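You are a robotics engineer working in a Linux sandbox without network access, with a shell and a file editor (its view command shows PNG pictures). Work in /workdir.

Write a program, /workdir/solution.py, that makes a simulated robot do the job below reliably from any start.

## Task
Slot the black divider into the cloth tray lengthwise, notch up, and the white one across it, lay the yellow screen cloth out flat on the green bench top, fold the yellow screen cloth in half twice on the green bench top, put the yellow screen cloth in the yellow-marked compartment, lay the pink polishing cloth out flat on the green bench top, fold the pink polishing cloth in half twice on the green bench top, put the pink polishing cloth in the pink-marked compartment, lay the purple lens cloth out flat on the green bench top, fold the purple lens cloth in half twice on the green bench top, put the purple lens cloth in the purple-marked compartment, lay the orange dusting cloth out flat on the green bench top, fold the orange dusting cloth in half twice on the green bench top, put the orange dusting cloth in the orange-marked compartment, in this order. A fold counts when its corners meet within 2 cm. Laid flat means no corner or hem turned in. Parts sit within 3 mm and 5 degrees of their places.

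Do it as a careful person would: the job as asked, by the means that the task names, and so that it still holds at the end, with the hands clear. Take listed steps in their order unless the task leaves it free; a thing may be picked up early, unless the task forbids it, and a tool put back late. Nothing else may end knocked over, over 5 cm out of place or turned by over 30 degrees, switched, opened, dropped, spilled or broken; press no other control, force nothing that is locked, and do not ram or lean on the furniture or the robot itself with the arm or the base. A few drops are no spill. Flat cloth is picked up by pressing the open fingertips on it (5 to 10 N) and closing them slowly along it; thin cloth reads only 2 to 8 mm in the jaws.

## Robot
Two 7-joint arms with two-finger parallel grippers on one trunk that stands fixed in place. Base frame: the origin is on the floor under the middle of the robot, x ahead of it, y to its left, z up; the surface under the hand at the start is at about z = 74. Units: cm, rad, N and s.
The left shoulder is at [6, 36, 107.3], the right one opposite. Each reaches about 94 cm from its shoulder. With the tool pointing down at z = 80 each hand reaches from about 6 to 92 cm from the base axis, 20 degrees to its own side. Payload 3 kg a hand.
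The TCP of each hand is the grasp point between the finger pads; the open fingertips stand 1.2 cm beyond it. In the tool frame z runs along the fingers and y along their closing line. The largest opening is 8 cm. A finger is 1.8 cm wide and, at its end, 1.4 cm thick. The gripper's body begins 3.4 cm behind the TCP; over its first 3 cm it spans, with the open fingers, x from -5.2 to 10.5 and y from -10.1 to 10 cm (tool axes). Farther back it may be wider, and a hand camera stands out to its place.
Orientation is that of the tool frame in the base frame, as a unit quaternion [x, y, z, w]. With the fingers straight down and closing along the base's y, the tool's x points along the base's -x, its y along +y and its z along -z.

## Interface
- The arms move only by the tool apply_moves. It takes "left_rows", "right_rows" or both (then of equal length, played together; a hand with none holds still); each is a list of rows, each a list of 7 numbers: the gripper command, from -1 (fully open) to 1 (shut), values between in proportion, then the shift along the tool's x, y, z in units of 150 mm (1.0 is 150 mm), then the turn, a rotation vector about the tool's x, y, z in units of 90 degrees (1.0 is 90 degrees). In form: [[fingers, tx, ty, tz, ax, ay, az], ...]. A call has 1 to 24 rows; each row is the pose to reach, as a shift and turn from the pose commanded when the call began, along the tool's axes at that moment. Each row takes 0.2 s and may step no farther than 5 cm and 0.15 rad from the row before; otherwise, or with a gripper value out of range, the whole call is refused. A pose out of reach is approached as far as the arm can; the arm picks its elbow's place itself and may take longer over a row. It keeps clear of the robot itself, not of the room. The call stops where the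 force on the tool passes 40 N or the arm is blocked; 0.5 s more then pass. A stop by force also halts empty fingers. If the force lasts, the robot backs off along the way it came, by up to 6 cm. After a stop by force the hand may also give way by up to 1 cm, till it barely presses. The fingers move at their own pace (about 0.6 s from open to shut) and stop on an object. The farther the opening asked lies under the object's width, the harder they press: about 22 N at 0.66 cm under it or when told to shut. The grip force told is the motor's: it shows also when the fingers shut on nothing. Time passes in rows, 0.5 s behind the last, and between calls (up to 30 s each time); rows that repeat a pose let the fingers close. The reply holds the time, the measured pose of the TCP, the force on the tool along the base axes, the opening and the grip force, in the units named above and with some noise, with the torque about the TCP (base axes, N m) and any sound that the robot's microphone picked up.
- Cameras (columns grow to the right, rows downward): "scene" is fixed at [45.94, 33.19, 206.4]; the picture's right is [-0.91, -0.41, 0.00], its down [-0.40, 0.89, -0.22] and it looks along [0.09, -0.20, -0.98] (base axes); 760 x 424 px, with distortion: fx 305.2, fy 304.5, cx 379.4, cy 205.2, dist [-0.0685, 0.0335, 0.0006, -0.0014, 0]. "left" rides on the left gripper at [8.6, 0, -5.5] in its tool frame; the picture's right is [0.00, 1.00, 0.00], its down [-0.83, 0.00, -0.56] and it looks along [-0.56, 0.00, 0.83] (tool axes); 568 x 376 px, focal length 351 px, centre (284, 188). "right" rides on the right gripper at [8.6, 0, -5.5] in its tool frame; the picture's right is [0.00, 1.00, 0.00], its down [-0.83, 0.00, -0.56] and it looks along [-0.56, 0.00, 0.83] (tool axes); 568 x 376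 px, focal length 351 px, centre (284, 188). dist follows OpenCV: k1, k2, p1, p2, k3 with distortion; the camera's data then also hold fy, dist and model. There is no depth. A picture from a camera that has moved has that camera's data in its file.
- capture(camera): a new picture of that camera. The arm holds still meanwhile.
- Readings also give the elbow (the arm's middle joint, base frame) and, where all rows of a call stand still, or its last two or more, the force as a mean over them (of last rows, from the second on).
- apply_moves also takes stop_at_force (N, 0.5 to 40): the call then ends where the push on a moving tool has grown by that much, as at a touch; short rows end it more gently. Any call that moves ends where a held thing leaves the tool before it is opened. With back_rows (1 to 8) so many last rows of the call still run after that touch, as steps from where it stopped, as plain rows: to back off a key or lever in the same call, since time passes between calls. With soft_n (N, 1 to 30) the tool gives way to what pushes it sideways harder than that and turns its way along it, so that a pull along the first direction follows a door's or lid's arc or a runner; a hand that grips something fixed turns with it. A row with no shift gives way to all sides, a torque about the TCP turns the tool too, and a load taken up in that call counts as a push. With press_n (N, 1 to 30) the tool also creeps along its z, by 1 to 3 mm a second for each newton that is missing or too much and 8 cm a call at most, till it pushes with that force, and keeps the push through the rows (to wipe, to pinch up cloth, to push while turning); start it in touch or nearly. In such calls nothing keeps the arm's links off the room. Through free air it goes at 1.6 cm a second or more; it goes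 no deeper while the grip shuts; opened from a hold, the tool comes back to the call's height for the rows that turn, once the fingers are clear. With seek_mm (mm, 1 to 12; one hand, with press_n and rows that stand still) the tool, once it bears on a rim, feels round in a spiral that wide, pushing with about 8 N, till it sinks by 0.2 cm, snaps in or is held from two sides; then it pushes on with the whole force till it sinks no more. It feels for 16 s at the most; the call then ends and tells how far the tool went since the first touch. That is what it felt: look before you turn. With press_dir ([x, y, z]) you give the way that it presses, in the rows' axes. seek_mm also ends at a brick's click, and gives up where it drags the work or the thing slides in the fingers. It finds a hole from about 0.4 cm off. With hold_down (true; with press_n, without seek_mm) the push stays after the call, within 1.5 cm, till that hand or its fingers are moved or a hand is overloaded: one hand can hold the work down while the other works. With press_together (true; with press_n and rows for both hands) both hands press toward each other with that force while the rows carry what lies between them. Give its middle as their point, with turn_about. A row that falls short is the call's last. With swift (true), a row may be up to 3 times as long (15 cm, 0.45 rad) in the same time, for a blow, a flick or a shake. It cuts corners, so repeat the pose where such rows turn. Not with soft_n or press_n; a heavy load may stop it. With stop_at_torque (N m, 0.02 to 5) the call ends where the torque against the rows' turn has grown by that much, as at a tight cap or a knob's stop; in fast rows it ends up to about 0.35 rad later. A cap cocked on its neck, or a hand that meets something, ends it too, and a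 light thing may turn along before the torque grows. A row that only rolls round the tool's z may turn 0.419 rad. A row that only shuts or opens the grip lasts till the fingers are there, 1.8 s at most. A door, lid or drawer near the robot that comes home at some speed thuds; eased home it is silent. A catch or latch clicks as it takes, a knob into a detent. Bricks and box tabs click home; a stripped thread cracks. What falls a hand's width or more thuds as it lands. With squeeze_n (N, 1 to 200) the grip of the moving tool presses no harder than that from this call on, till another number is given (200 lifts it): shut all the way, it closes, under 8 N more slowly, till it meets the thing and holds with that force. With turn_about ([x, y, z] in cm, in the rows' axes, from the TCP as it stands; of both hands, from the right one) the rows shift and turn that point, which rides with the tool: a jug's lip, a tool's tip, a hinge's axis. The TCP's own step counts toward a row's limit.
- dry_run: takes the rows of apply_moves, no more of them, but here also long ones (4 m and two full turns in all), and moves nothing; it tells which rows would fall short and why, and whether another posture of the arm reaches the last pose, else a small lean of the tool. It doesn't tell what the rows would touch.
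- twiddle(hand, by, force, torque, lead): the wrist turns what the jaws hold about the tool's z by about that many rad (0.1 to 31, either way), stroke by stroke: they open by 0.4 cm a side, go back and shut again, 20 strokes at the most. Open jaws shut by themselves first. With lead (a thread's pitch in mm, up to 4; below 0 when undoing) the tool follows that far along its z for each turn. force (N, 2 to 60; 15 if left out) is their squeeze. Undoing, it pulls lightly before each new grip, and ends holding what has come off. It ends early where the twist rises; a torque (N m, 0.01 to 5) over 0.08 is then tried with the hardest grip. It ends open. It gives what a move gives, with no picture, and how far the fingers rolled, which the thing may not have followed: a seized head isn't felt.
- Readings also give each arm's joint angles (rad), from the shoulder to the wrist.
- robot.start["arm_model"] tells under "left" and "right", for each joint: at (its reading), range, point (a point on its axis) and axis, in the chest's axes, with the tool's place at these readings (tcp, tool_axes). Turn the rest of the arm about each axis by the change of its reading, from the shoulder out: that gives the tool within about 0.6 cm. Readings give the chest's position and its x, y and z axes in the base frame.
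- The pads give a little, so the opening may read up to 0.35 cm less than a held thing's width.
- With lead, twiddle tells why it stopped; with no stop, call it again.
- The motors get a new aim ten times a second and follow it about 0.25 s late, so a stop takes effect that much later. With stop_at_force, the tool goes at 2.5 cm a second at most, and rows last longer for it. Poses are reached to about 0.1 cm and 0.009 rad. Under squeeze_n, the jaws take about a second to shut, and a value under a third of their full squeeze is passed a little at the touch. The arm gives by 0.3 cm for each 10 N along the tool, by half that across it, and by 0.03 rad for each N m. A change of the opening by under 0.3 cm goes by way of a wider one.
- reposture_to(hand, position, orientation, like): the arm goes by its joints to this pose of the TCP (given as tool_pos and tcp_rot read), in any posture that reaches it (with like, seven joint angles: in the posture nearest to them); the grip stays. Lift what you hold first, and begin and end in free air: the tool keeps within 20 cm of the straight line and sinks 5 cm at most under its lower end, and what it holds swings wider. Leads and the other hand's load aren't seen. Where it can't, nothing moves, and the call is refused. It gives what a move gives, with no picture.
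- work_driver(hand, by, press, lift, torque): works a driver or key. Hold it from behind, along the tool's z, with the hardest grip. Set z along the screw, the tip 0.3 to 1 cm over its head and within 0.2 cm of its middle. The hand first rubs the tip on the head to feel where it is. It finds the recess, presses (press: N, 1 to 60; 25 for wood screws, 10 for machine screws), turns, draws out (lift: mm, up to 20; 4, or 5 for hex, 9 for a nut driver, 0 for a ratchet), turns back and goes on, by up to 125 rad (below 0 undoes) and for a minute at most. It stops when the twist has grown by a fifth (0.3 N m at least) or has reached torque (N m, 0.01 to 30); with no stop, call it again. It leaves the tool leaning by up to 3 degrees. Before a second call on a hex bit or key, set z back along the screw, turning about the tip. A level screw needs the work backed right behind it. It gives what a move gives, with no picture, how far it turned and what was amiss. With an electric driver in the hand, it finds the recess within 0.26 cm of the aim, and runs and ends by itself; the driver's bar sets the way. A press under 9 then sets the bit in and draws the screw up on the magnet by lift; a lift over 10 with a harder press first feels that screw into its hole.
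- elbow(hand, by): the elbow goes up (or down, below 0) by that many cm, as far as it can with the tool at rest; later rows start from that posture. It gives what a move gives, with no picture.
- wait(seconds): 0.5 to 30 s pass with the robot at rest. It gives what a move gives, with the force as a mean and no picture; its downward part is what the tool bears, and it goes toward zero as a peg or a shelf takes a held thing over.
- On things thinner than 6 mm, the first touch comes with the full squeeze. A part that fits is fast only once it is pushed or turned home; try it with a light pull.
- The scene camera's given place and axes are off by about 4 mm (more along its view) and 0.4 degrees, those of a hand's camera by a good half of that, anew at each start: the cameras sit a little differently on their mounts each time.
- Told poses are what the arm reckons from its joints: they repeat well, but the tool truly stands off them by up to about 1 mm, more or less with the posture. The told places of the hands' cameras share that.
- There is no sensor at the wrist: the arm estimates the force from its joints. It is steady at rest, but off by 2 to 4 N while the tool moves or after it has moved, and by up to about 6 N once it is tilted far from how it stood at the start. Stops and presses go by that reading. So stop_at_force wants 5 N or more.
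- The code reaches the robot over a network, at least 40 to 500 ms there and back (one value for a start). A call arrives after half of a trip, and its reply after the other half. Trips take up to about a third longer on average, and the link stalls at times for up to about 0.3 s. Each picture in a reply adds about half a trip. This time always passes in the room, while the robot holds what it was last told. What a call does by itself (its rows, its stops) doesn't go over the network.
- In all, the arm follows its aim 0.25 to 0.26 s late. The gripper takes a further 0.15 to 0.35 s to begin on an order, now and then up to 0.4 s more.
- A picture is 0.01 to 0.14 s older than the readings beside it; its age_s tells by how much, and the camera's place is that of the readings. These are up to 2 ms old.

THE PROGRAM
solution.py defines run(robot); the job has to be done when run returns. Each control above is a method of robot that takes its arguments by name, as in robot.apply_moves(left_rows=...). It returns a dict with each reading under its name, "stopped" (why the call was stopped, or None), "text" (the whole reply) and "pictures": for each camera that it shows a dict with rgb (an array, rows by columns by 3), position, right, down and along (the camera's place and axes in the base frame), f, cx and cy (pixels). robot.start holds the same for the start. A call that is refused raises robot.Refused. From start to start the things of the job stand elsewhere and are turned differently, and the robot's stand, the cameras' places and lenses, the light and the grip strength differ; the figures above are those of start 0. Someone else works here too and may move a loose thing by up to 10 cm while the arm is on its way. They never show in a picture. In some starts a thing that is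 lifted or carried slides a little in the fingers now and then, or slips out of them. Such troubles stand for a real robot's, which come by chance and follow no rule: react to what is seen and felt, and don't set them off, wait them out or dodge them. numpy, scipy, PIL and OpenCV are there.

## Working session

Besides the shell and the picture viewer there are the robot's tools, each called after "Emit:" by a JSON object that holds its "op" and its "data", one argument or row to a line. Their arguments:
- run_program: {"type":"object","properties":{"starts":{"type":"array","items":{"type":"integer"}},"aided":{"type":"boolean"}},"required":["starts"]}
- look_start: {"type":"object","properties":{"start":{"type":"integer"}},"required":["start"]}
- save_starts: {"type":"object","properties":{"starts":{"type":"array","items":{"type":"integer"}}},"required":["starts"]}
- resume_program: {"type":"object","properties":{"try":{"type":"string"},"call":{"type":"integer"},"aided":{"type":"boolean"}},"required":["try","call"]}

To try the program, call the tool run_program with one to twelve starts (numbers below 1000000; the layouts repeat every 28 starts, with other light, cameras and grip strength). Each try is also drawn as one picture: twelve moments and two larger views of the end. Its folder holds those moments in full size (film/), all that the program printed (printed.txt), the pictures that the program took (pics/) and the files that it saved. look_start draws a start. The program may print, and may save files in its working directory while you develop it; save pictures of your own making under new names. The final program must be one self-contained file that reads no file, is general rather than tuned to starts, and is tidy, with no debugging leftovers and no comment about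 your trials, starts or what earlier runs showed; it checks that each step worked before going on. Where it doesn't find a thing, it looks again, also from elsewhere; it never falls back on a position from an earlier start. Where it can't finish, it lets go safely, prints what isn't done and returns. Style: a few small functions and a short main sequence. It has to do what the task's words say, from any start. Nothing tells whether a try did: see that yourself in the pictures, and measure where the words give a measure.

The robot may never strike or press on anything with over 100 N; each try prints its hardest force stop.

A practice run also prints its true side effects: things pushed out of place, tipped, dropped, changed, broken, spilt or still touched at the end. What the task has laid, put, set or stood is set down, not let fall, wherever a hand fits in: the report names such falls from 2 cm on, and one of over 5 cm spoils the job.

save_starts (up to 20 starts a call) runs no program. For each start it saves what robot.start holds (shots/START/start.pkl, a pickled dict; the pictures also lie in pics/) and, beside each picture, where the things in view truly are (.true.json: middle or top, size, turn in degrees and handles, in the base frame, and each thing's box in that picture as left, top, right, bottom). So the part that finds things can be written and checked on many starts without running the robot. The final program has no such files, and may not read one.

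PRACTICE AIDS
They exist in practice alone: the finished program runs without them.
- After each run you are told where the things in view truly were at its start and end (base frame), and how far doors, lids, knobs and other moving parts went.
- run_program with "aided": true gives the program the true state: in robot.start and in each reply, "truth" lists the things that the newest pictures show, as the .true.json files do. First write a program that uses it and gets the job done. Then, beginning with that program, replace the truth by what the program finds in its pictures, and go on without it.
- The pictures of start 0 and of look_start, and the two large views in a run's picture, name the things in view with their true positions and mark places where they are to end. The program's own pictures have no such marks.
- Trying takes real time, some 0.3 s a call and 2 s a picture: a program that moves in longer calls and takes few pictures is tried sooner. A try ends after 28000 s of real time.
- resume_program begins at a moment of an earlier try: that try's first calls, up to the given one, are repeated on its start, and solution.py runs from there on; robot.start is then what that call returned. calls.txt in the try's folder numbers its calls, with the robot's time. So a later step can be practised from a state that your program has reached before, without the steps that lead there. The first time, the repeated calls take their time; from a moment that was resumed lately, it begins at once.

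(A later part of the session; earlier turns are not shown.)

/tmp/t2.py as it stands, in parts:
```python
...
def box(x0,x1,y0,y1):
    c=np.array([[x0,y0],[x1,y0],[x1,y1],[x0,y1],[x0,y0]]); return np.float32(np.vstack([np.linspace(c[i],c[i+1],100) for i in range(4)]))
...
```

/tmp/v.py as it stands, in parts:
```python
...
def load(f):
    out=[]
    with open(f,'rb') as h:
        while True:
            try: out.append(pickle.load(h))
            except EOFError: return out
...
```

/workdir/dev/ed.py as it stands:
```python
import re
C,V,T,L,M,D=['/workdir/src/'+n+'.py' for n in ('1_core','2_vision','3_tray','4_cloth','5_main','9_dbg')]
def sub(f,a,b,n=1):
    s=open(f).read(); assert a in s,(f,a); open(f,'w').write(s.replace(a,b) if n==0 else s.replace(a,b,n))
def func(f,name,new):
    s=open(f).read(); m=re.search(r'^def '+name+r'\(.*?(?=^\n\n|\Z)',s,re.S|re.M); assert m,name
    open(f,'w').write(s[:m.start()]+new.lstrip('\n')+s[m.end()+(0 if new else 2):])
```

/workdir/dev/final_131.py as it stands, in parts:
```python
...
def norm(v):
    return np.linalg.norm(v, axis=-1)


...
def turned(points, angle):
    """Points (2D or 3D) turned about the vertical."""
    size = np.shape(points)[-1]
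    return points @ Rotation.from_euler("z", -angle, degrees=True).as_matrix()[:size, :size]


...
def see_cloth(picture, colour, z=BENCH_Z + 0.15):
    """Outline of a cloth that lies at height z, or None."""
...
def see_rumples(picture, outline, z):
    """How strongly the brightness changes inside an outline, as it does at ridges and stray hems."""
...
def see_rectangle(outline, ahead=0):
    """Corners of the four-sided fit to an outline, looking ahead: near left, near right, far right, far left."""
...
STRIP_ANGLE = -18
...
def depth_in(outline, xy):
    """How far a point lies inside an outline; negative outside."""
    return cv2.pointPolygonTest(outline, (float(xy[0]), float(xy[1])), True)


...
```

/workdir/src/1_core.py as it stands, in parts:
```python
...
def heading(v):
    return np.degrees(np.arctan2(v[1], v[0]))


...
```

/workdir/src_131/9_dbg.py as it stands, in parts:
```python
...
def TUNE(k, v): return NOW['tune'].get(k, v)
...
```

View /workdir/view/aim.png

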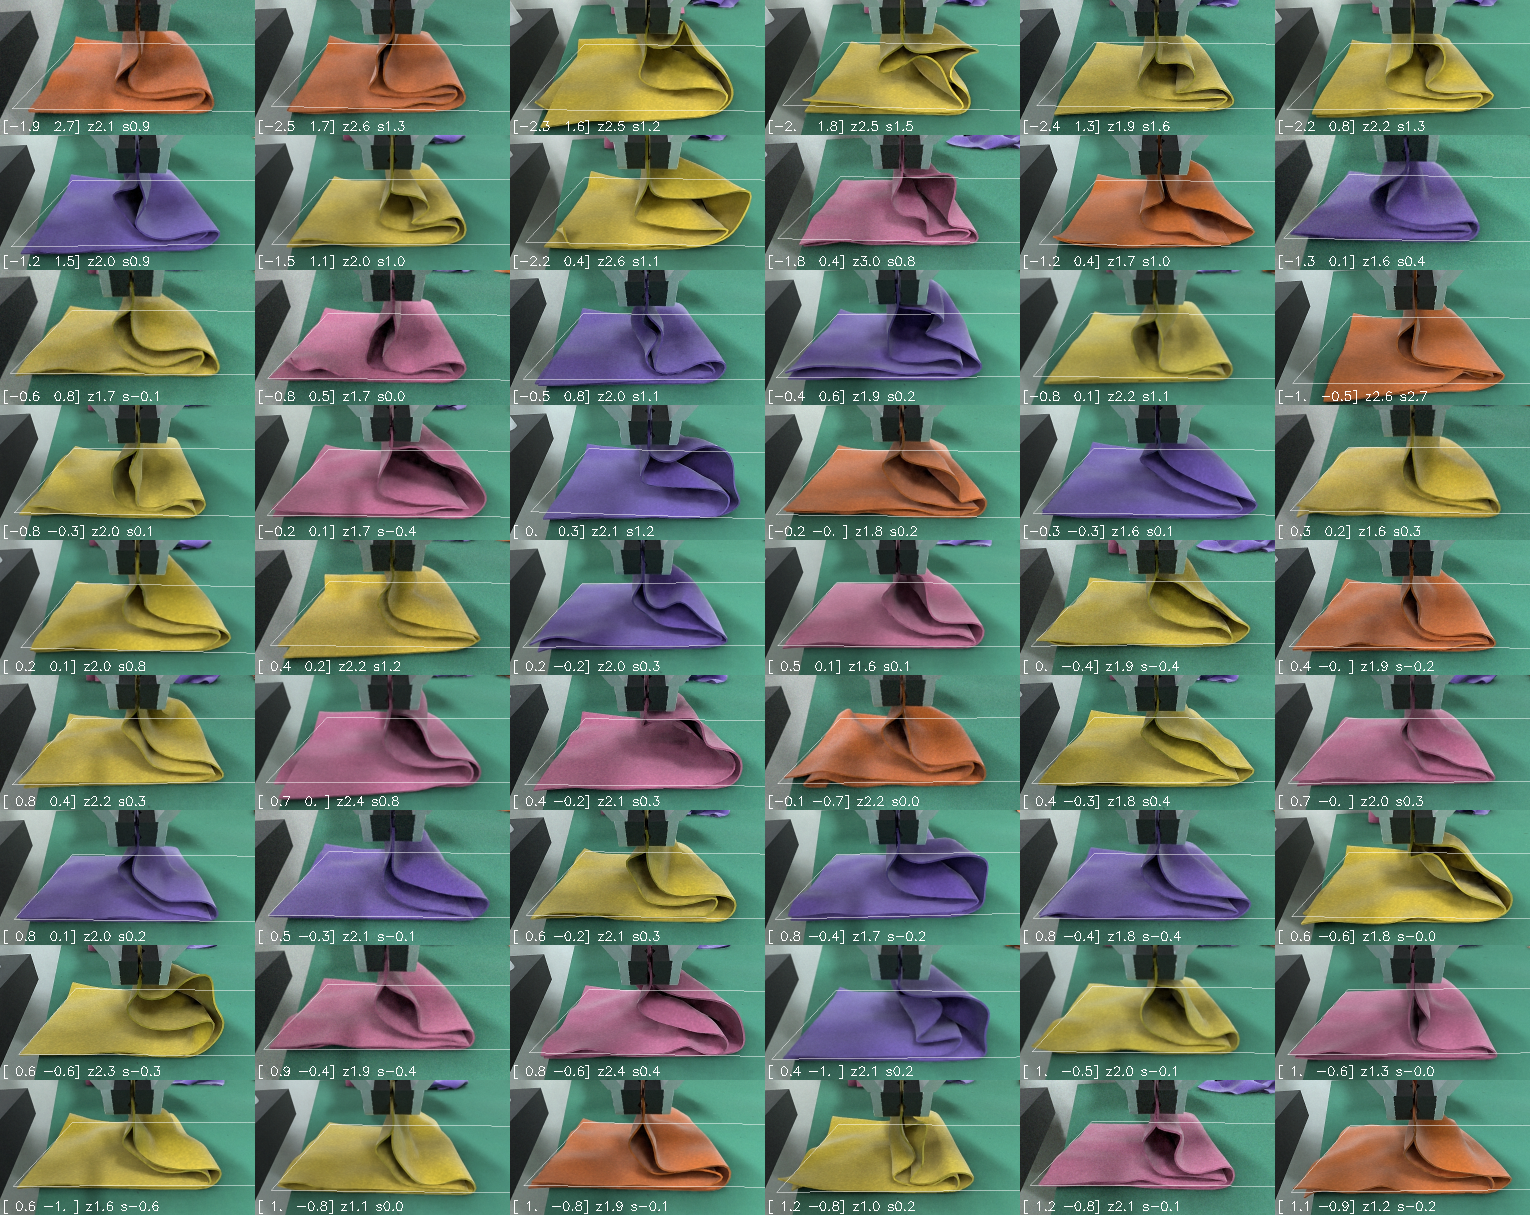

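```bash
cd /workdir; cat > /tmp/l.py <<'EOF'
import pickle,numpy as np,itertools
exec(open('/workdir/dev/final_131.py').read())
np.set_printoptions(precision=1,suppress=True,linewidth=230,sign=' ',floatmode='fixed')
R=pickle.load(open('/tmp/R132.pkl','rb'))
def pic(r): return dict(r['pic'],rgb=cv2.imdecode(r['pic']['rgb'],1))
out=[]
for d in R:
    p=pic(d['rec']); o=see_cloth(p,d['col'],74.3); box=see_rectangle(o,STRIP_ANGLE)
    c=turned(d['folded'],-45); c=c+np.array([[-.1,-.2,0,.3],[-.38,0,.2,.18],[0,0,0,0]]).T; c[:,2]=[.4,.1,-.1,-.4]
    pred=norm(c[:,None]-c).max(); g=d.get('gstowed',pred)
    bl=np.array([-depth_in(o,k) for k in box]); sides=norm(box-np.roll(box,-1,0))
    dep=np.array([depth_in(np.float32(box),xy) for xy in o]); near=norm(o[:,None]-box).argmin(1)
    rag=np.array([abs(dep[near==i]).max() for i in range(4)])
    out.append(dict(ms=d['ms'],g=g,pred=pred,gf=d['gfolded'],bl=bl,sides=sides,rag=rag,diag=np.array([norm(box[0]-box[2]),norm(box[1]-box[3])]),area=cv2.contourArea(o),real='gstowed' in d,lat=c[:2,1].mean()-c[2:,1].mean(),ru=see_rumples(p,o,74.3)))
pickle.dump(out,open('/tmp/O.pkl','wb'))
for d in sorted(out,key=lambda d:d['ms']):
    if .4<d['ms']<.9: print('%.2f g%4.1f%s p%.1f lat%4.1f'%(d['ms'],d['g'],'*' if d['real'] else ' ',d['pred'],d['lat']),'bl',d['bl'],'rag',d['rag'],'s',d['sides'],'d',d['diag'],'%.0f %.2f'%(d['area'],d['ru']))
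EOF
python3 /tmp/l.py
```

```text
0.41 g 1.5* p1.7 lat-1.0 bl [ 0.3  0.4  0.2  0.2] rag [ 0.2  0.3  0.1  0.1] s [ 12.8  12.4  12.6  12.5] d [ 17.7  17.9] 158 0.11
0.44 g 1.6  p1.6 lat-0.1 bl [ 0.1  0.4  0.2  0.2] rag [ 0.2  0.3  0.2  0.2] s [ 12.3  13.1  12.5  12.5] d [ 17.9  17.7] 159 0.13
0.44 g 1.9* p1.6 lat 0.3 bl [ 0.2  0.4  0.2  0.1] rag [ 0.1  0.3  0.1  0.3] s [ 12.6  13.2  12.2  12.4] d [ 17.9  17.8] 159 0.10
0.45 g 2.1* p1.4 lat-0.2 bl [ 0.5  0.3  0.3  0.3] rag [ 0.4  0.2  0.3  0.2] s [ 12.7  12.4  12.7  13.1] d [ 18.2  17.7] 161 0.12
0.47 g 1.8* p1.8 lat-0.7 bl [ 0.0  0.3  0.4  0.2] rag [ 0.3  0.3  0.3  0.1] s [ 12.3  13.7  12.5  12.1] d [ 17.6  18.1] 159 0.10
0.48 g 1.7* p1.6 lat-0.6 bl [ 0.4  0.5  0.3  0.4] rag [ 0.3  0.4  0.2  0.3] s [ 12.5  12.9  12.4  12.9] d [ 18.2  17.6] 160 0.16
0.48 g 1.9* p2.0 lat-1.6 bl [ 0.1  0.5  0.2  0.2] rag [ 0.2  0.4  0.2  0.1] s [ 13.0  13.1  12.6  12.2] d [ 17.6  18.4] 162 0.08
0.49 g 1.6* p1.3 lat-0.7 bl [ 0.5  0.2  0.3  0.3] rag [ 0.4  0.2  0.2  0.2] s [ 12.6  12.7  12.3  12.7] d [ 18.0  17.7] 158 0.11
0.50 g 0.5* p1.0 lat 0.7 bl [ 0.0  0.5  0.1  0.1] rag [ 0.2  0.3  0.1  0.2] s [ 12.8  12.6  12.2  12.6] d [ 17.6  17.9] 158 0.10
0.52 g 1.9* p2.0 lat-1.5 bl [ 0.1  0.5  0.2  0.1] rag [ 0.2  0.4  0.1  0.1] s [ 12.9  12.8  12.6  12.1] d [ 17.6  18.0] 158 0.09
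0.52 g12.8* p1.5 lat 0.2 bl [ 0.3  0.3  0.5  0.1] rag [ 0.2  0.2  0.4  0.1] s [ 12.7  13.6  12.4  12.2] d [ 18.4  17.5] 160 0.23
0.52 g 2.1* p2.5 lat-1.4 bl [ 0.2  0.5  0.3  0.1] rag [ 0.3  0.5  0.3  0.2] s [ 12.7  13.3  12.6  12.4] d [ 17.8  18.3] 162 0.11
0.54 g 2.0* p1.9 lat-1.0 bl [ 0.2  0.5  0.2  0.2] rag [ 0.3  0.5  0.2  0.2] s [ 12.6  12.9  12.2  12.3] d [ 17.4  17.9] 156 0.09
0.57 g 2.8  p2.8 lat-1.3 bl [ 0.6  0.4  0.3  0.1] rag [ 0.4  0.3  0.3  0.3] s [ 12.9  13.6  12.7  12.9] d [ 18.7  18.1] 169 0.10
0.59 g 3.3* p2.6 lat-2.2 bl [-0.0  0.6  0.3  0.2] rag [ 0.1  0.5  0.2  0.2] s [ 13.0  12.7  12.5  12.3] d [ 17.6  18.1] 159 0.11
0.59 g 2.7* p1.7 lat 0.8 bl [ 0.4  0.6  0.2  0.2] rag [ 0.4  0.4  0.2  0.1] s [ 12.7  12.9  12.5  12.9] d [ 18.3  17.9] 162 0.16
0.60 g 1.8* p1.8 lat-0.2 bl [ 0.3  0.6  0.3  0.0] rag [ 0.2  0.4  0.3  0.2] s [ 12.5  13.5  12.4  12.3] d [ 18.1  17.7] 160 0.10
0.61 g 2.1* p1.9 lat-1.5 bl [ 0.6  0.5  0.2  0.3] rag [ 0.4  0.5  0.1  0.2] s [ 13.2  12.7  12.7  12.9] d [ 18.2  18.2] 165 0.13
0.62 g 2.0* p1.9 lat-0.9 bl [ 0.6  0.4  0.6  0.4] rag [ 0.4  0.3  0.4  0.3] s [ 12.8  13.9  12.4  12.2] d [ 18.4  17.8] 162 0.13
0.63 g14.8* p3.0 lat-0.9 bl [ 0.6  0.6  0.5  0.3] rag [ 0.5  0.5  0.3  0.3] s [ 12.8  13.6  12.8  12.8] d [ 18.4  18.4] 168 0.23
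0.64 g 1.2* p1.7 lat 0.1 bl [ 0.1  0.5  0.4  0.0] rag [ 0.1  0.3  0.3  0.2] s [ 12.7  14.0  12.8  12.6] d [ 18.4  18.3] 168 0.11
0.65 g 1.8* p2.2 lat-1.6 bl [ 0.1  0.6  0.2  0.3] rag [ 0.2  0.6  0.2  0.2] s [ 13.0  12.8  12.8  12.6] d [ 17.8  18.4] 164 0.09
0.65 g 1.1* p1.4 lat-0.2 bl [ 0.2  0.4  0.6  0.3] rag [ 0.1  0.3  0.5  0.2] s [ 12.7  13.5  12.8  12.5] d [ 18.2  18.2] 165 0.10
0.65 g 1.8* p1.3 lat 0.3 bl [ 0.1  0.6  0.0  0.1] rag [ 0.2  0.5  0.1  0.1] s [ 12.9  13.6  12.2  12.6] d [ 17.9  18.4] 164 0.15
0.65 g 1.2* p1.4 lat 0.5 bl [ 0.2  0.7  0.1  0.2] rag [ 0.2  0.5  0.2  0.2] s [ 12.8  12.9  12.3  12.5] d [ 17.8  17.9] 160 0.10
0.65 g 1.8* p1.7 lat-0.2 bl [ 0.1  0.3  0.5  0.1] rag [ 0.2  0.3  0.4  0.1] s [ 12.3  14.0  12.6  12.4] d [ 18.2  18.0] 164 0.08
0.66 g 1.9* p1.8 lat 0.2 bl [ 0.1  0.7  0.4  0.3] rag [ 0.2  0.6  0.3  0.2] s [ 12.8  13.5  12.5  12.5] d [ 17.9  18.4] 164 0.11
0.66 g 2.6* p1.9 lat 0.4 bl [ 0.5  0.7  0.5  0.1] rag [ 0.3  0.5  0.4  0.2] s [ 12.8  13.2  12.5  12.7] d [ 18.5  17.6] 162 0.09
0.66 g 2.9* p2.4 lat-1.8 bl [ 0.1  0.7  0.0  0.2] rag [ 0.2  0.6  0.2  0.2] s [ 12.9  13.0  12.4  12.4] d [ 17.7  18.2] 160 0.11
0.68 g 3.1  p3.1 lat 1.2 bl [ 0.7  0.6  0.6  0.4] rag [ 0.5  0.6  0.4  0.3] s [ 12.4  13.4  12.5  13.4] d [ 18.8  17.8] 165 0.14
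0.68 g16.3* p2.8 lat 1.2 bl [ 0.5  0.3  0.1  0.4] rag [ 0.4  0.5  0.2  0.3] s [ 12.2  13.1  12.7  14.0] d [ 18.5  18.4] 168 0.20
0.70 g 2.4* p2.1 lat-0.7 bl [ 0.5  0.7  0.4  0.2] rag [ 0.4  0.6  0.3  0.2] s [ 12.8  13.6  12.5  12.5] d [ 18.2  18.1] 164 0.09
0.72 g 1.2* p1.2 lat 0.8 bl [ 0.3  0.7  0.3  0.4] rag [ 0.2  0.6  0.2  0.2] s [ 13.1  12.8  12.6  12.4] d [ 18.0  18.1] 161 0.09
0.72 g 1.9* p2.2 lat-1.5 bl [ 0.1  0.7  0.2  0.1] rag [ 0.2  0.6  0.1  0.2] s [ 13.1  13.1  12.6  12.2] d [ 17.8  18.3] 163 0.08
0.72 g 1.1  p1.1 lat-0.5 bl [ 0.3  0.1  0.7  0.7] rag [ 0.2  0.3  0.4  0.5] s [ 12.5  12.5  12.4  11.9] d [ 18.2  16.6] 150 0.11
0.73 g 2.5  p2.5 lat-1.7 bl [ 0.2  0.7  0.3  0.2] rag [ 0.1  0.5  0.2  0.2] s [ 12.8  13.1  12.5  12.4] d [ 17.8  18.2] 161 0.10
0.73 g 2.9* p2.0 lat-1.7 bl [ 0.6  0.7  0.4  0.3] rag [ 0.5  0.6  0.3  0.2] s [ 13.2  12.2  12.6  12.8] d [ 18.2  17.8] 160 0.11
0.73 g 2.1* p2.2 lat 0.5 bl [ 0.5  0.7  0.2  0.2] rag [ 0.4  0.5  0.2  0.2] s [ 13.0  13.8  12.1  12.4] d [ 17.9  18.4] 163 0.12
0.75 g 3.4* p2.6 lat-0.6 bl [ 0.2  0.7  0.4  0.4] rag [ 0.2  0.6  0.3  0.3] s [ 12.8  14.0  12.7  12.5] d [ 18.6  18.2] 167 0.10
0.76 g 2.2* p2.4 lat-1.8 bl [ 0.2  0.8  0.2  0.2] rag [ 0.2  0.7  0.2  0.1] s [ 13.2  12.8  12.4  12.5] d [ 17.9  18.1] 161 0.09
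0.78 g 1.9* p2.0 lat-1.3 bl [-0.1  0.8  0.2  0.2] rag [ 0.3  0.6  0.2  0.2] s [ 12.9  13.6  12.7  12.3] d [ 17.7  18.7] 165 0.10
0.78 g15.2* p2.9 lat 1.5 bl [ 0.4  0.8  0.3  0.3] rag [ 0.3  0.6  0.3  0.2] s [ 12.9  13.6  12.8  13.0] d [ 18.6  18.4] 169 0.11
0.78 g 1.8* p1.9 lat-0.8 bl [ 0.8  0.7  0.1  0.2] rag [ 0.6  0.6  0.2  0.2] s [ 13.3  12.8  12.4  12.9] d [ 18.3  18.1] 164 0.10
0.81 g 2.4  p2.4 lat-1.4 bl [ 0.8  0.5  0.2  0.4] rag [ 0.7  0.5  0.2  0.3] s [ 12.6  12.9  13.0  13.7] d [ 18.7  18.2] 168 0.18
0.83 g 3.1* p3.1 lat-0.8 bl [ 0.5  0.8  0.4  0.4] rag [ 0.4  0.7  0.3  0.3] s [ 13.2  13.0  12.6  12.2] d [ 17.7  18.4] 161 0.11
0.84 g 3.0* p1.8 lat 0.6 bl [ 0.7  0.8  0.4  0.1] rag [ 0.4  0.6  0.3  0.2] s [ 12.8  13.3  12.4  13.0] d [ 18.5  17.9] 164 0.12
0.86 g 1.5* p1.5 lat 0.6 bl [ 0.1  0.9  0.6  0.5] rag [ 0.2  0.6  0.4  0.3] s [ 12.8  13.6  12.6  12.8] d [ 18.2  18.4] 166 0.11
0.86 g 2.3* p2.5 lat-1.2 bl [ 0.0  0.9  0.4  0.3] rag [ 0.1  0.7  0.3  0.2] s [ 12.4  13.9  12.6  12.2] d [ 17.6  18.4] 161 0.33
0.87 g 2.5* p2.4 lat 0.3 bl [ 0.9  0.6  0.1  0.3] rag [ 0.6  0.5  0.2  0.2] s [ 12.7  12.9  12.9  14.2] d [ 19.0  18.3] 172 0.17
0.88 g 2.0* p1.7 lat 0.6 bl [ 0.0  0.9  0.2 -0.0] rag [ 0.2  0.6  0.1  0.4] s [ 12.9  13.8  12.0  12.1] d [ 17.9  17.9] 160 0.10
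0.88 g 2.0* p2.1 lat-1.3 bl [ 0.1  0.9  0.2  0.2] rag [ 0.3  0.9  0.2  0.2] s [ 13.0  13.4  12.6  12.3] d [ 17.7  18.5] 163 0.09
0.88 g 2.3* p2.0 lat-1.3 bl [-0.0  0.9  0.4  0.2] rag [ 0.2  0.7  0.3  0.1] s [ 12.8  13.7  12.5  12.2] d [ 17.8  18.3] 162 0.12
0.89 g 1.9  p1.9 lat-0.2 bl [ 0.1  0.4  0.6  0.3] rag [ 0.1  0.3  0.5  0.2] s [ 12.7  14.4  12.7  12.8] d [ 18.7  18.5] 171 0.12
0.89 g 1.8  p1.8 lat-0.4 bl [ 0.9  0.7  0.6  0.5] rag [ 0.6  0.6  0.5  0.4] s [ 12.8  12.5  12.9  12.9] d [ 18.7  17.4] 160 0.18
```

```bash
cd /workdir; cat dev/final.py; grep -n "def turn_over" -A75 src/4_cloth.py; cat src/5_main.py; grep -n PATIENCE src/*
```

```text
import re, glob, ast, builtins, symtable
s=''.join(open(f).read().rstrip('\n')+'\n\n\n' for f in sorted(glob.glob('/workdir/src/[1-8]*.py')))
s=''.join(l for l in s.splitlines(True) if not l.rstrip().endswith('#dbg'))
while (m:=re.search(r'TUNE\("\w+", ',s)):
    i=m.end(); d=1
    while d: d+={'(':1,')':-1}.get(s[i],0); i+=1
    s=s[:m.start()]+s[m.end():i-1]+s[i:]
s=s.replace('*[(0.08, 2), (0.22, 5), (0.37, 7.5), (0.55, 7.5), (0.72, 5.5)])','(0.08, 2), (0.22, 5), (0.37, 7.5), (0.55, 7.5), (0.72, 5.5))')
s=s.replace('*[(0.84, 3), (0.93, 1.4), (1, 0.9)])','(0.84, 3), (0.93, 1.4), (1, 0.9))')
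s=s.rstrip('\n')+'\n'
open('/workdir/solution.py','w').write(s)
top=symtable.symtable(s,'s','exec'); g={x.get_name() for x in top.get_symbols() if x.is_assigned() or x.is_imported() or x.is_namespace()}
used=set()
def walk(t):
    free=set()
    for c in t.get_children(): free|=walk(c)
    for x in t.get_symbols():
        n=x.get_name()
        if x.is_global() and x.is_referenced():
            used.add(n)
            if n not in g and not hasattr(builtins,n): print('UNDEFINED',t.get_name(),n)
        if t.get_type()=='function' and x.is_local() and not x.is_referenced() and n not in free and n not in('_','.0','self'): print('unused',t.get_name(),n)
    return free|{x.get_name() for x in t.get_symbols() if x.is_free()}
walk(top); print('unused globals',g-used); print(len(s.splitlines()),'lines, widest',max(map(len,s.splitlines())))
613:def turn_over(rig, colour, box):
614-    """Lay the far end of a doubled cloth, which the hands hold, onto its near end."""
615-    def arc(corner, *steps):
616-        end = [box[0], corner] + turned(np.array(TUNE("land", [[2.77, -0.65], [2.87, 0.63]])), heading(along))
617-        spots = [pair(*(start + share * (end - start)), lean=22) for share, _ in steps]
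618-        for both, (share, _) in zip(spots, steps):
619-            both["left"][[2, 5]] += [0.5 * share, -18 * share]  # keeps the wrist off the shoulder
620-        rig.move({hand: [both[hand] + [0, 0, rise, 0, 0, 0, 0] for both, (_, rise) in zip(spots, steps)] for hand in SIDE}, pace=2)
621-
622-    along, start = unit(box[2] + box[3] - box[0] - box[1]), np.array([rig.place(hand)[:2] for hand in SIDE])
623-    arc(box[1], *TUNE("arc", [(0.08, 2), (0.22, 5), (0.37, 7.5), (0.55, 7.5), (0.72, 5.5)]))
624-    corner = corner_near(rig, "right", colour, box, 1)
625-    log("   end moved", turned(corner - box[1], -heading(along)).round(1).tolist()); shot(rig, "right", "aim")  #dbg
626-    arc(corner, *TUNE("last", [(0.84, 3), (0.93, 1.4), (1, 0.9)]))
627-    grips(rig, SIDE); rel(rig, "land", box[1], along); NOW["ref"] = box[1], along; shot(rig, "right", "land")  #dbg
628-    ends = [rig.place(hand)[:2] for hand in SIDE]
629-    let_go(rig, SIDE, -along)
630-    rel(rig, "opened", *NOW["ref"]); shot(rig, "right", "open")  #dbg
631-    rig.move({hand: [pose(rig.place(hand)[:2] + 14 * along, TOUCH_Z + 12)] for hand in SIDE})
632-    rig.move({"left": [rig.rest["left"]]})
633-    for grip in ends[::-1]:
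634-        iron(rig, {"right": (grip - 2 * along, along)}, 4)
635-        rel(rig, "ironed", *NOW["ref"])  #dbg
636-
637-
638-def look_down(rig, colour, place, z=BENCH_Z + 0.3, smooth=False):
639-    """Outline of a folded cloth, seen by the right hand from close above a place."""
640-    rig.move({"right": [view_pose(np.append(place, z), 36, 0, -30), pose(gap=8)], "left": [rig.rest["left"]]})
641-    rig.raise_elbows()
642-    picture = rig.look("right")
643-    outline = see_cloth(picture, colour, z)
644-    keep_survey(rig, picture, outline, place)  #dbg
645-    if outline is None:
646-        raise Mishap(f"the {colour} cloth is not where it was put")
647-    log("   rumples", see_rumples(picture, outline, z))  #dbg
648-    if smooth and see_rumples(picture, outline, z) > 0.4:
649-        raise Mishap(f"the {colour} cloth lies rumpled")
650-    return outline
651-
652-
653-def fold_second(rig, colour, outline, tolerance):
654-    """Fold the doubled cloth end onto end and press the crease; returns its new outline."""
655-    NOW["tag"] = "f1"  #dbg
656-    box = see_rectangle(outline, STRIP_ANGLE); order(rig, box); log("   tip at", box[1])  #dbg
657-    box = take_far_corners(rig, colour, outline)
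658-    take_crease(rig, box)
659-    turn_over(rig, colour, box)
660-    NOW["tag"] = "f2"  #dbg
661-    box = see_rectangle(look_down(rig, colour, (box[0] + box[1] + 2 * box.mean(axis=0)) / 4), STRIP_ANGLE)
662-    along = unit(box[2] + box[3] - box[0] - box[1])
663-    pat(rig, "right", [box[2] + share * (box[3] - box[2]) - along for share in (0.75, 0.2)], heading(along) + 90, 4)
664-    outline = look_down(rig, colour, box.mean(axis=0), smooth=True)
665-    rel(rig, "folded", *NOW.pop("ref"))  #dbg
666-    if misshape(outline, *FOLDED_SIZE) > tolerance:
667-        raise Mishap("the second fold is uneven")
668-    return outline
669-
670-
671-def take_tips(rig, colour, brink, overhang, inward):
672-    """Brush up the corners of a folded cloth that overhang the bench's brink, and lift the cloth by them."""
673-    def go(*steps, **options):
674-        """Each step gives run and rise of the outer fingertip, roll, opening and how far the pad has turned to face the corners."""
675-        rig.move({"right": [scooping("right", brink + run * inward, towards(share * heading(inward)), 0, BENCH_Z + rise, roll, gap)
676-                            for run, rise, roll, gap, share in steps]}, **options)
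677-
678-    out, spare = -min(overhang, 3.4) - 0.5, np.clip(overhang - 2.3, 0, 1.2)
679-    go((out, 8, 7, 7.9, 0), (out, 2, 20, 7.9, 0), (out, -1.2, 20, 7.9, 0))
680-    go((out + 0.5, -1.95, 20, 7.9, 0), (-1.1 - spare / 4, -1.95, 20, 7.9, 0), (-0.4, 0.15, 20, 7.9, 0), pace=0.18)
681-    shot(rig, "right", "tips"); rel(rig, "brushed", brink, inward)  #dbg
682-    closing = np.array(TUNE("closing", [(0.3, 0.55, 20, 5, 0.3), (0.6, 1.1, 20, 2.5, 1), (0.7, 1.2, 20, SOFT_GRIP, 1)]))
683-    go(*closing + [-spare / 2, spare, 0, 0, 0], pace=0.18, hold=2)
684-    shot(rig, "right", "tips"); allc(rig, "tips")  #dbg
685-    if left_beyond(rig, colour, inward) > 2.4:
686-        raise Mishap("a corner of the cloth was left behind")
687-    rig.move({"right": [pose(brink + run * inward, TOUCH_Z + rise, roll=0) for run, rise in ((1.4, 3.5), (3, 9), (10, 19), (13, 23))]},
688-             pace=1.5)
# ------------------------------------------------------------------ the job

def clear_work_area(rig, site, colour):
    """Note where the dividers stand and move a cloth that lies in the way."""
    for shade in DIVIDERS:
        site.stands[shade] = find_divider(rig, "right", shade, site.stand)
    find_cloth(rig, site, colour)
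    put_down(rig, pick_up(rig, site, colour), site.tray + [35, 65])


def fold_tolerance(rig, colour):
    """How uneven a folded cloth may look: the more time there is to fold it afresh, the less."""
    seconds_each = rig.time_left() / len(COLOURS[COLOURS.index(colour):])
    return np.interp(seconds_each, [500, 1100, 1800, 2800], [0.9, 0.68, 0.56, 0.46])


def do_cloth(rig, site, colour):
    NOW.update(col=colour, tag="lay")  #dbg
    outline = lay_flat(rig, site, colour)
    outline = fold_first(rig, site, colour, outline)
    outline = fold_second(rig, colour, outline, fold_tolerance(rig, colour))
    stow(rig, site, colour, outline)


def persist(step, rig, site, name, tries):
    """Do a step, starting it afresh after each mishap."""
    for tries_left in reversed(range(tries)):
        try:
            return step(rig, site, name)
        except TROUBLES as trouble:
            set_down(rig, site)
            if not tries_left or rig.time_left() < 0:
                raise
            print(f"Starting again with the {name} one, because {trouble}.")


def run(robot):
    rig = Rig(robot)
    steps = [(fit_divider, shade, "divider", 6) for shade in DIVIDERS] + [(do_cloth, colour, "cloth", 20) for colour in COLOURS]
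    try:
        site = Site(find_marks(rig, "right"))
        rig.rest["left"][1] += max(site.work[1], 8)
        for hand in ("right", "left"):
            calibrate(rig, hand, site.tray)
        persist(clear_work_area, rig, site, "orange", 6)
        while steps:
            step, name, _, tries = steps[0]
            persist(step, rig, site, name, tries)
            steps.pop(0)
        rig.move({hand: [rig.rest[hand]] for hand in SIDE})
    except TROUBLES as trouble:
        print(f"Stopped because {trouble}. Not done:", ", ".join(f"the {name} {kind}" for _, name, kind, _ in steps) or "nothing")
src/1_core.py:25:PATIENCE = 13500  # seconds after which no step is begun again
src/1_core.py:106:        self.deadline = time.monotonic() + PATIENCE
```

```bash
cd /workdir; cp -r src src_132; cat > /tmp/e.py <<'EOF'
exec(open('/workdir/dev/ed.py').read())
sub(L,'''        end = [box[0], corner] + turned(np.array(TUNE("land", [[2.77, -0.65], [2.87, 0.63]])), heading(along))
''','''        dragged = np.clip((corner - box[1]) @ along - 0.3, 0, 1.5)
        end = [box[0], corner] + turned(np.array(TUNE("land", [[2.77, -0.65], [2.87, 0.63]])), heading(along))
''')
EOF
sed -n 560,612p src/4_cloth.py; grep -n "def see_rectangle" -A25 src/*.py; grep -n "def corner_near" -A25 src/*.py; ls -t /tmp/*.py | head -8
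```

```text
    """How far cloth still shows beyond the right hand's fingers after they have scooped up a corner."""
    run, aside = turned(see_spread(rig.look("right"), colour) - rig.place("right")[:2], -heading(inward)).T
    log("   beyond", np.min(run[(run > -6) & (np.abs(aside) < 2.5)], initial=0), np.min(run[np.hypot(run, aside) < 6], initial=0))  #dbg
    return -np.min(run[(run > -6) & (np.abs(aside) < 2.5)], initial=0)


def let_go(rig, hands, onward):
    """Open hands on corners that stand up between their fingers, keeping the rear fingers still, and lift them."""
    def way(hand):
        line = rig.axes(hand)[:, 1] * np.sign(rig.axes(hand)[:2, 1] @ onward)
        for gap, rise in ((1.7, 0), (2.5, 0), (3.3, 0), (4, 0), (4, 0), (4, 1), (4, 2.6)):
            place = rig.place(hand) + (gap - 0.9) / 2 * line
            yield pose(place, place[2] + rise, gap=gap)

    rig.move({hand: [pose(gap=0.9)] for hand in hands}, hold=1)
    rig.move({hand: list(way(hand)) for hand in hands})


def take_far_corners(rig, colour, outline):
    """Scoop up both far corners of a doubled cloth with the right hand; returns the box that the cloth fills."""
    for shallower in (0.1, -0.1, -0.4):
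        box = see_rectangle(outline, STRIP_ANGLE)
        along, across = unit(box[2] + box[3] - box[0] - box[1]), unit(box[3] - box[2])
        near = outline[norm(outline - box[2]) < 3 - depth_in(outline, box[2])] - box[2]
        tip = box[2] + np.max(near @ along) * along + np.min(near @ across) * across
        rel(rig, "strip", tip, along)  #dbg
        held = take_corners(rig, {"right": tip + shallower * along}, -along, 2)
        if held and rig.width("right") > 1.4 * CLOTH_THICKNESS and left_beyond(rig, colour, -along) < 2.6:
            rel(rig, "scooped", tip, along); shot(rig, "right", "scoop")  #dbg
            rig.move({"right": [pose(box[2] - 1.7 * along + 0.8 * across, TOUCH_Z + 1.6, heading(across), 24, 0)]}, pace=1)
            rel(rig, "back", tip, along)  #dbg
            return box
        rel(rig, "missed", tip, along); shot(rig, "right", "miss")  #dbg
        rig.move({"right": [pose(tip - 1.8 * along + 0.9 * across, TOUCH_Z + 1.1)]}, pace=1)
        let_go(rig, ["right"], along)
        iron(rig, {"right": (tip + across, -along)}, 4.5, -0.4)
        outline = look_down(rig, colour, box.mean(axis=0))
        if misshape(outline, CLOTH_SIDE / 2, CLOTH_SIDE) > 1.3:
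            break
    raise Mishap("the far corners would not come up together")


def take_crease(rig, box):
    """Pinch the far end of a doubled cloth's crease with the left hand."""
    along, across = unit(box[2] + box[3] - box[0] - box[1]), unit(box[3] - box[2])
    for deeper in (0, 0.6, 1.1):
        if not rig.holds("left"):
            tip = box[3] - across - deeper * (along + across / 2)
            pinch(rig, {"left": corner_spot("left", tip, turned(-along, 10), 1.6, 2.6, lean=5)}, 0.7, 0.15)
    rel(rig, "pinched", tip, along)  #dbg
    check_grip(rig, *SIDE)


src/2_vision.py:172:def see_rectangle(outline, ahead=0):
src/2_vision.py-173-    """Corners of the four-sided fit to an outline, looking ahead: near left, near right, far right, far left."""
src/2_vision.py-174-    middle, _, angle = cv2.minAreaRect(outline)
src/2_vision.py-175-    facings = ahead + wrap(angle - ahead, 90) + np.array([90, 180, 270, 0])
src/2_vision.py-176-    points = np.column_stack([outline - middle, np.ones(len(outline))])
src/2_vision.py-177-    lines = np.array([[*towards(side), -np.max(points[:, :2] @ towards(side))] for side in facings])
src/2_vision.py-178-    for _ in range(3):
src/2_vision.py-179-        depths = -points @ lines.T
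src/2_vision.py-180-        clear = np.sort(depths)[:, 1] > 1.5
src/2_vision.py-181-        for index, side in enumerate(facings):
src/2_vision.py-182-            out, along = turned(points[clear & (depths.argmin(axis=1) == index), :2], -side).T
src/2_vision.py-183-            if len(out) > 20:
src/2_vision.py-184-                slope, offset = np.polyfit(along, out, 1)
src/2_vision.py-185-                lines[index] = np.append(turned([1, -slope], side), -offset) / np.hypot(1, slope)
src/2_vision.py-186-    meets = np.cross(lines, np.roll(lines, -1, axis=0))
src/2_vision.py-187-    return middle + meets[:, :2] / meets[:, 2:]
src/2_vision.py-188-
src/2_vision.py-189-
src/4_cloth.py:548:def corner_near(rig, hand, colour, box, index):
src/4_cloth.py-549-    """Where a hand's camera now sees a near corner, which may have slid along its side or risen."""
src/4_cloth.py-550-    picture, (tip, inward) = rig.look(hand), corner_of(box, index)
src/4_cloth.py-551-    cloth, eye = see_spread(picture, colour), picture["position"][:2]
src/4_cloth.py-552-    cloth = cloth[norm(cloth - tip) < 5]
src/4_cloth.py-553-    if not len(cloth):
src/4_cloth.py-554-        raise Mishap("the cloth has slid away")
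src/4_cloth.py-555-    sight, across = cloth[np.argmin(cloth @ inward)] - eye, box[0] - box[1]
src/4_cloth.py-556-    return eye + sight * min(1, (tip - eye) @ across / (sight @ across))
src/4_cloth.py-557-
src/4_cloth.py-558-
src/4_cloth.py-559-def left_beyond(rig, colour, inward):
src/4_cloth.py-560-    """How far cloth still shows beyond the right hand's fingers after they have scooped up a corner."""
src/4_cloth.py-561-    run, aside = turned(see_spread(rig.look("right"), colour) - rig.place("right")[:2], -heading(inward)).T
src/4_cloth.py-562-    log("   beyond", np.min(run[(run > -6) & (np.abs(aside) < 2.5)], initial=0), np.min(run[np.hypot(run, aside) < 6], initial=0))  #dbg
src/4_cloth.py-563-    return -np.min(run[(run > -6) & (np.abs(aside) < 2.5)], initial=0)
src/4_cloth.py-564-
src/4_cloth.py-565-
src/4_cloth.py-566-def let_go(rig, hands, onward):
src/4_cloth.py-567-    """Open hands on corners that stand up between their fingers, keeping the rear fingers still, and lift them."""
src/4_cloth.py-568-    def way(hand):
src/4_cloth.py-569-        line = rig.axes(hand)[:, 1] * np.sign(rig.axes(hand)[:2, 1] @ onward)
src/4_cloth.py-570-        for gap, rise in ((1.7, 0), (2.5, 0), (3.3, 0), (4, 0), (4, 0), (4, 1), (4, 2.6)):
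src/4_cloth.py-571-            place = rig.place(hand) + (gap - 0.9) / 2 * line
src/4_cloth.py-572-            yield pose(place, place[2] + rise, gap=gap)
src/4_cloth.py-573-
/tmp/e.py
/tmp/l.py
/tmp/k.py
/tmp/j.py
/tmp/i.py
/tmp/h.py
/tmp/g.py
/tmp/v.py
```

```bash
cd /workdir; cat > /tmp/e.py <<'EOF'
exec(open('/workdir/dev/ed.py').read())
sub(L,'''        end = [box[0], corner] + turned(np.array(TUNE("land", [[2.77, -0.65], [2.87, 0.63]])), heading(along))
''','''        drag = np.clip((corner - box[0]) @ along - 0.3, 0, 1.5)  # a strip that was drawn along would be overshot
        end = [box[0], corner] + turned(np.array([[3 + 1.4 * drag, -0.5], [2.45 + 1.5 * drag, 0.9 - 0.4 * drag]]), heading(along))
''')
sub(M,'[0.9, 0.68, 0.56, 0.46]','[0.9, 0.68, 0.56, 0.5]')
sub(M,'"cloth", 20)','"cloth", 30)')
sub(C,'PATIENCE = 13500','PATIENCE = 9000')
EOF
python3 /tmp/e.py; python3 dev/final.py | grep -v "^unused " ; python3 -m py_compile solution.py && echo compiled; cat /tmp/t2.py | head -40; timeout 100 python3 /tmp/t2.py 2>&1 | tail -5; grep -n "TUNE\|NOW\b\|log(\|shot(\|truth\|open(" solution.py; grep -n "def turn_over" -A22 solution.py
```

```text
1385 lines, widest 137
compiled
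exec(open('/workdir/dev/mock.py').read())
def box(x0,x1,y0,y1):
    c=np.array([[x0,y0],[x1,y0],[x1,y1],[x0,y1],[x0,y0]]); return np.float32(np.vstack([np.linspace(c[i],c[i+1],100) for i in range(4)]))
def rb(c,l,w,a): return np.float32(c+turned(box(0,l,0,w),a))
see_rumples=lambda *a:0; left_beyond=lambda *a:0; shot=lambda *a:0; keep_survey=lambda *a:0; leaves_layer=lambda *a:False; corner_near=lambda r,h,c,b,i:b[i]
for off in (10,):
  for col in ('purple',) if off else COLOURS:
    print('off',off,col); rig=Rig(Mock()); tray=np.array([45,-31.+off]); marks=dict(zip(COLOURS,tray+np.array([[-8.7,8.2],[8.7,8.2],[-8.7,-8.2],[8.7,-8.2]])))
    site=Site(marks); site.edge=23; rig.rest['left'][1]+=site.work[1]; see_marks=lambda p: marks
    W=site.work; T=np.array([20,max(W[1]-7,7)]); O=[rb(T,25,12.8,STRIP_ANGLE)]+[rb(T,12.8,12.8,STRIP_ANGLE)]*3+[rb(marks[col]-6.4,12.8,12.8,0)]
    see_cloth=lambda p,c,*a: O.pop(0) if len(O)>1 else O[0]
    rig.move({"left": [view_pose(np.append(W, BENCH_Z), 45, -90, -28)],"right": [pose(site.work - [5, 34], BENCH_Z + 22, 45, 0, 0)]}); rig.raise_elbows()
    o=fold_first(rig,site,col,rb(W-12.5,25,25,0)); o=fold_second(rig,col,o,fold_tolerance(rig,col)); stow(rig,site,col,o); print(rig.state['t'])
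  tight 47 [-2.12  0.13  2.01  2.16  1.25  0.71 -0.06  1.96] [ 58.  43. 106.] [29. 20. 75.] ['feel_down', 'iron', 'turn_over']
  tight 47 [-2.12  0.13  2.01  2.16  1.28  0.71 -0.06  1.96] [ 58.  43. 106.] [27. 21. 75.] ['iron', 'turn_over', 'fold_second']
  tight 38 [-2.12  0.13  2.01  2.16  1.38  0.45 -0.08  2.02] [ 58.  43. 106.] [22. 22. 87.] ['iron', 'turn_over', 'fold_second']
  tight 33 [-2.12  0.13  2.01  2.16  1.22  0.26 -0.25  1.88] [ 58.  43. 106.] [ 30.  14. 101.] ['look_down', 'fold_second', '<module>']
200.4
359:    change = np.hypot(*np.gradient(np.log(value + 0.01), 0.1)) * (distance_transform_edt(inside) > 17)
1219:def turn_over(rig, colour, box):
1220-    """Lay the far end of a doubled cloth, which the hands hold, onto its near end."""
1221-    def arc(corner, *steps):
1222-        drag = np.clip((corner - box[0]) @ along - 0.3, 0, 1.5)  # a strip that was drawn along would be overshot
1223-        end = [box[0], corner] + turned(np.array([[3 + 1.4 * drag, -0.5], [2.45 + 1.5 * drag, 0.9 - 0.4 * drag]]), heading(along))
1224-        spots = [pair(*(start + share * (end - start)), lean=22) for share, _ in steps]
1225-        for both, (share, _) in zip(spots, steps):
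1226-            both["left"][[2, 5]] += [0.5 * share, -18 * share]  # keeps the wrist off the shoulder
1227-        rig.move({hand: [both[hand] + [0, 0, rise, 0, 0, 0, 0] for both, (_, rise) in zip(spots, steps)] for hand in SIDE}, pace=2)
1228-
1229-    along, start = unit(box[2] + box[3] - box[0] - box[1]), np.array([rig.place(hand)[:2] for hand in SIDE])
1230-    arc(box[1], (0.08, 2), (0.22, 5), (0.37, 7.5), (0.55, 7.5), (0.72, 5.5))
1231-    corner = corner_near(rig, "right", colour, box, 1)
1232-    arc(corner, (0.84, 3), (0.93, 1.4), (1, 0.9))
1233-    ends = [rig.place(hand)[:2] for hand in SIDE]
1234-    let_go(rig, SIDE, -along)
1235-    rig.move({hand: [pose(rig.place(hand)[:2] + 14 * along, TOUCH_Z + 12)] for hand in SIDE})
1236-    rig.move({"left": [rig.rest["left"]]})
1237-    for grip in ends[::-1]:
1238-        iron(rig, {"right": (grip - 2 * along, along)}, 4)
1239-
1240-
1241-def look_down(rig, colour, place, z=BENCH_Z + 0.3, smooth=False):
```

```bash
cd /workdir; grep -n "time_left\|deadline\|monotonic" solution.py; grep -n "^def turned" -A6 solution.py; grep -n "^def lay_flat" -A32 solution.py; grep -n "^def set_down" -A25 solution.py
```

```text
106:        self.deadline = time.monotonic() + PATIENCE
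112:    def time_left(self):
113:        return self.deadline - time.monotonic()
1100:        if rig.time_left() < 0:
1347:    seconds_each = rig.time_left() / len(COLOURS[COLOURS.index(colour):])
1365:            if not tries_left or rig.time_left() < 0:
58:def turned(points, angle):
59-    """Points (2D or 3D) turned about the vertical."""
60-    size = np.shape(points)[-1]
61-    return points @ Rotation.from_euler("z", -angle, degrees=True).as_matrix()[:size, :size]
62-
63-
64-# ------------------------------------------------------------------ motion
1096:def lay_flat(rig, site, colour):
1097-    """Spread a cloth out in the work area; returns its outline."""
1098-    outline, hem_lifts_left = find_cloth(rig, site, colour), 0
1099-    for _ in range(12):
1100-        if rig.time_left() < 0:
1101-            raise Mishap("the time is up")
1102-        strays = [later for later in COLOURS[COLOURS.index(colour) + 1:]
1103-                  if later in site.cloths and depth_in(site.cloths[later], site.work) > -19]
1104-        hem = not strays and hem_lifts_left and openness(outline) > 0.36 and far_hem(site, outline)
1105-        hem_lifts_left = hem_lifts_left - 1 if hem else 4
1106-        if strays:
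1107-            set_aside(rig, site, strays[0])
1108-        elif hem:
1109-            lay_by_hem(rig, site, *hem)
1110-        elif pick_up(rig, site, colour) == "left":
1111-            open_in_air(rig, site, colour)
1112-        else:
1113-            put_down(rig, "right", site.work + 6 * LEFTWARD)
1114-        outline = survey(rig, site, colour)
1115-        if openness(outline) > 0.9 and bluntness(outline)[2:].max() < 1.05:
1116-            outline = smooth_out(rig, site, colour, outline)
1117-            if misshape(outline, CLOTH_SIDE, CLOTH_SIDE) < 0.8:
1118-                return outline
1119-    raise Mishap("the cloth does not lie flat")
1120-
1121-
1122-def fold_first(rig, site, colour, outline):
1123-    """Lift the flat cloth by its middle line and draw it down doubled; returns its new outline.
1124-
1125-    Its near corners come to overhang the bench, so that a finger can later get under them.
1126-    """
1127-    box = see_rectangle(outline)
1128-    left, right = (box[0] + box[3]) / 2, (box[1] + box[2]) / 2
1325:def set_down(rig, site):
1326-    """Lower whatever the hands hold onto the work area and take them to their rests."""
1327-    for hand in sorted(SIDE, key=lambda hand: rig.holds(hand) * rig.place(hand)[2]):
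1328-        with suppress(Mishap):
1329-            if rig.holds(hand) and not rig.holds(OTHER[hand]) and rig.place(hand)[2] > BENCH_Z + 5:
1330-                rig.move({hand: [pose(z=BENCH_Z + 35, pitch=0, roll=0)]})
1331-                put_down(rig, hand, site.work + 6 * LEFTWARD)
1332-            withdraw(rig, hand)
1333-
1334-
1335-# ------------------------------------------------------------------ the job
1336-
1337-def clear_work_area(rig, site, colour):
1338-    """Note where the dividers stand and move a cloth that lies in the way."""
1339-    for shade in DIVIDERS:
1340-        site.stands[shade] = find_divider(rig, "right", shade, site.stand)
1341-    find_cloth(rig, site, colour)
1342-    put_down(rig, pick_up(rig, site, colour), site.tray + [35, 65])
1343-
1344-
1345-def fold_tolerance(rig, colour):
1346-    """How uneven a folded cloth may look: the more time there is to fold it afresh, the less."""
1347-    seconds_each = rig.time_left() / len(COLOURS[COLOURS.index(colour):])
1348-    return np.interp(seconds_each, [500, 1100, 1800, 2800], [0.9, 0.68, 0.56, 0.5])
1349-
1350-
```

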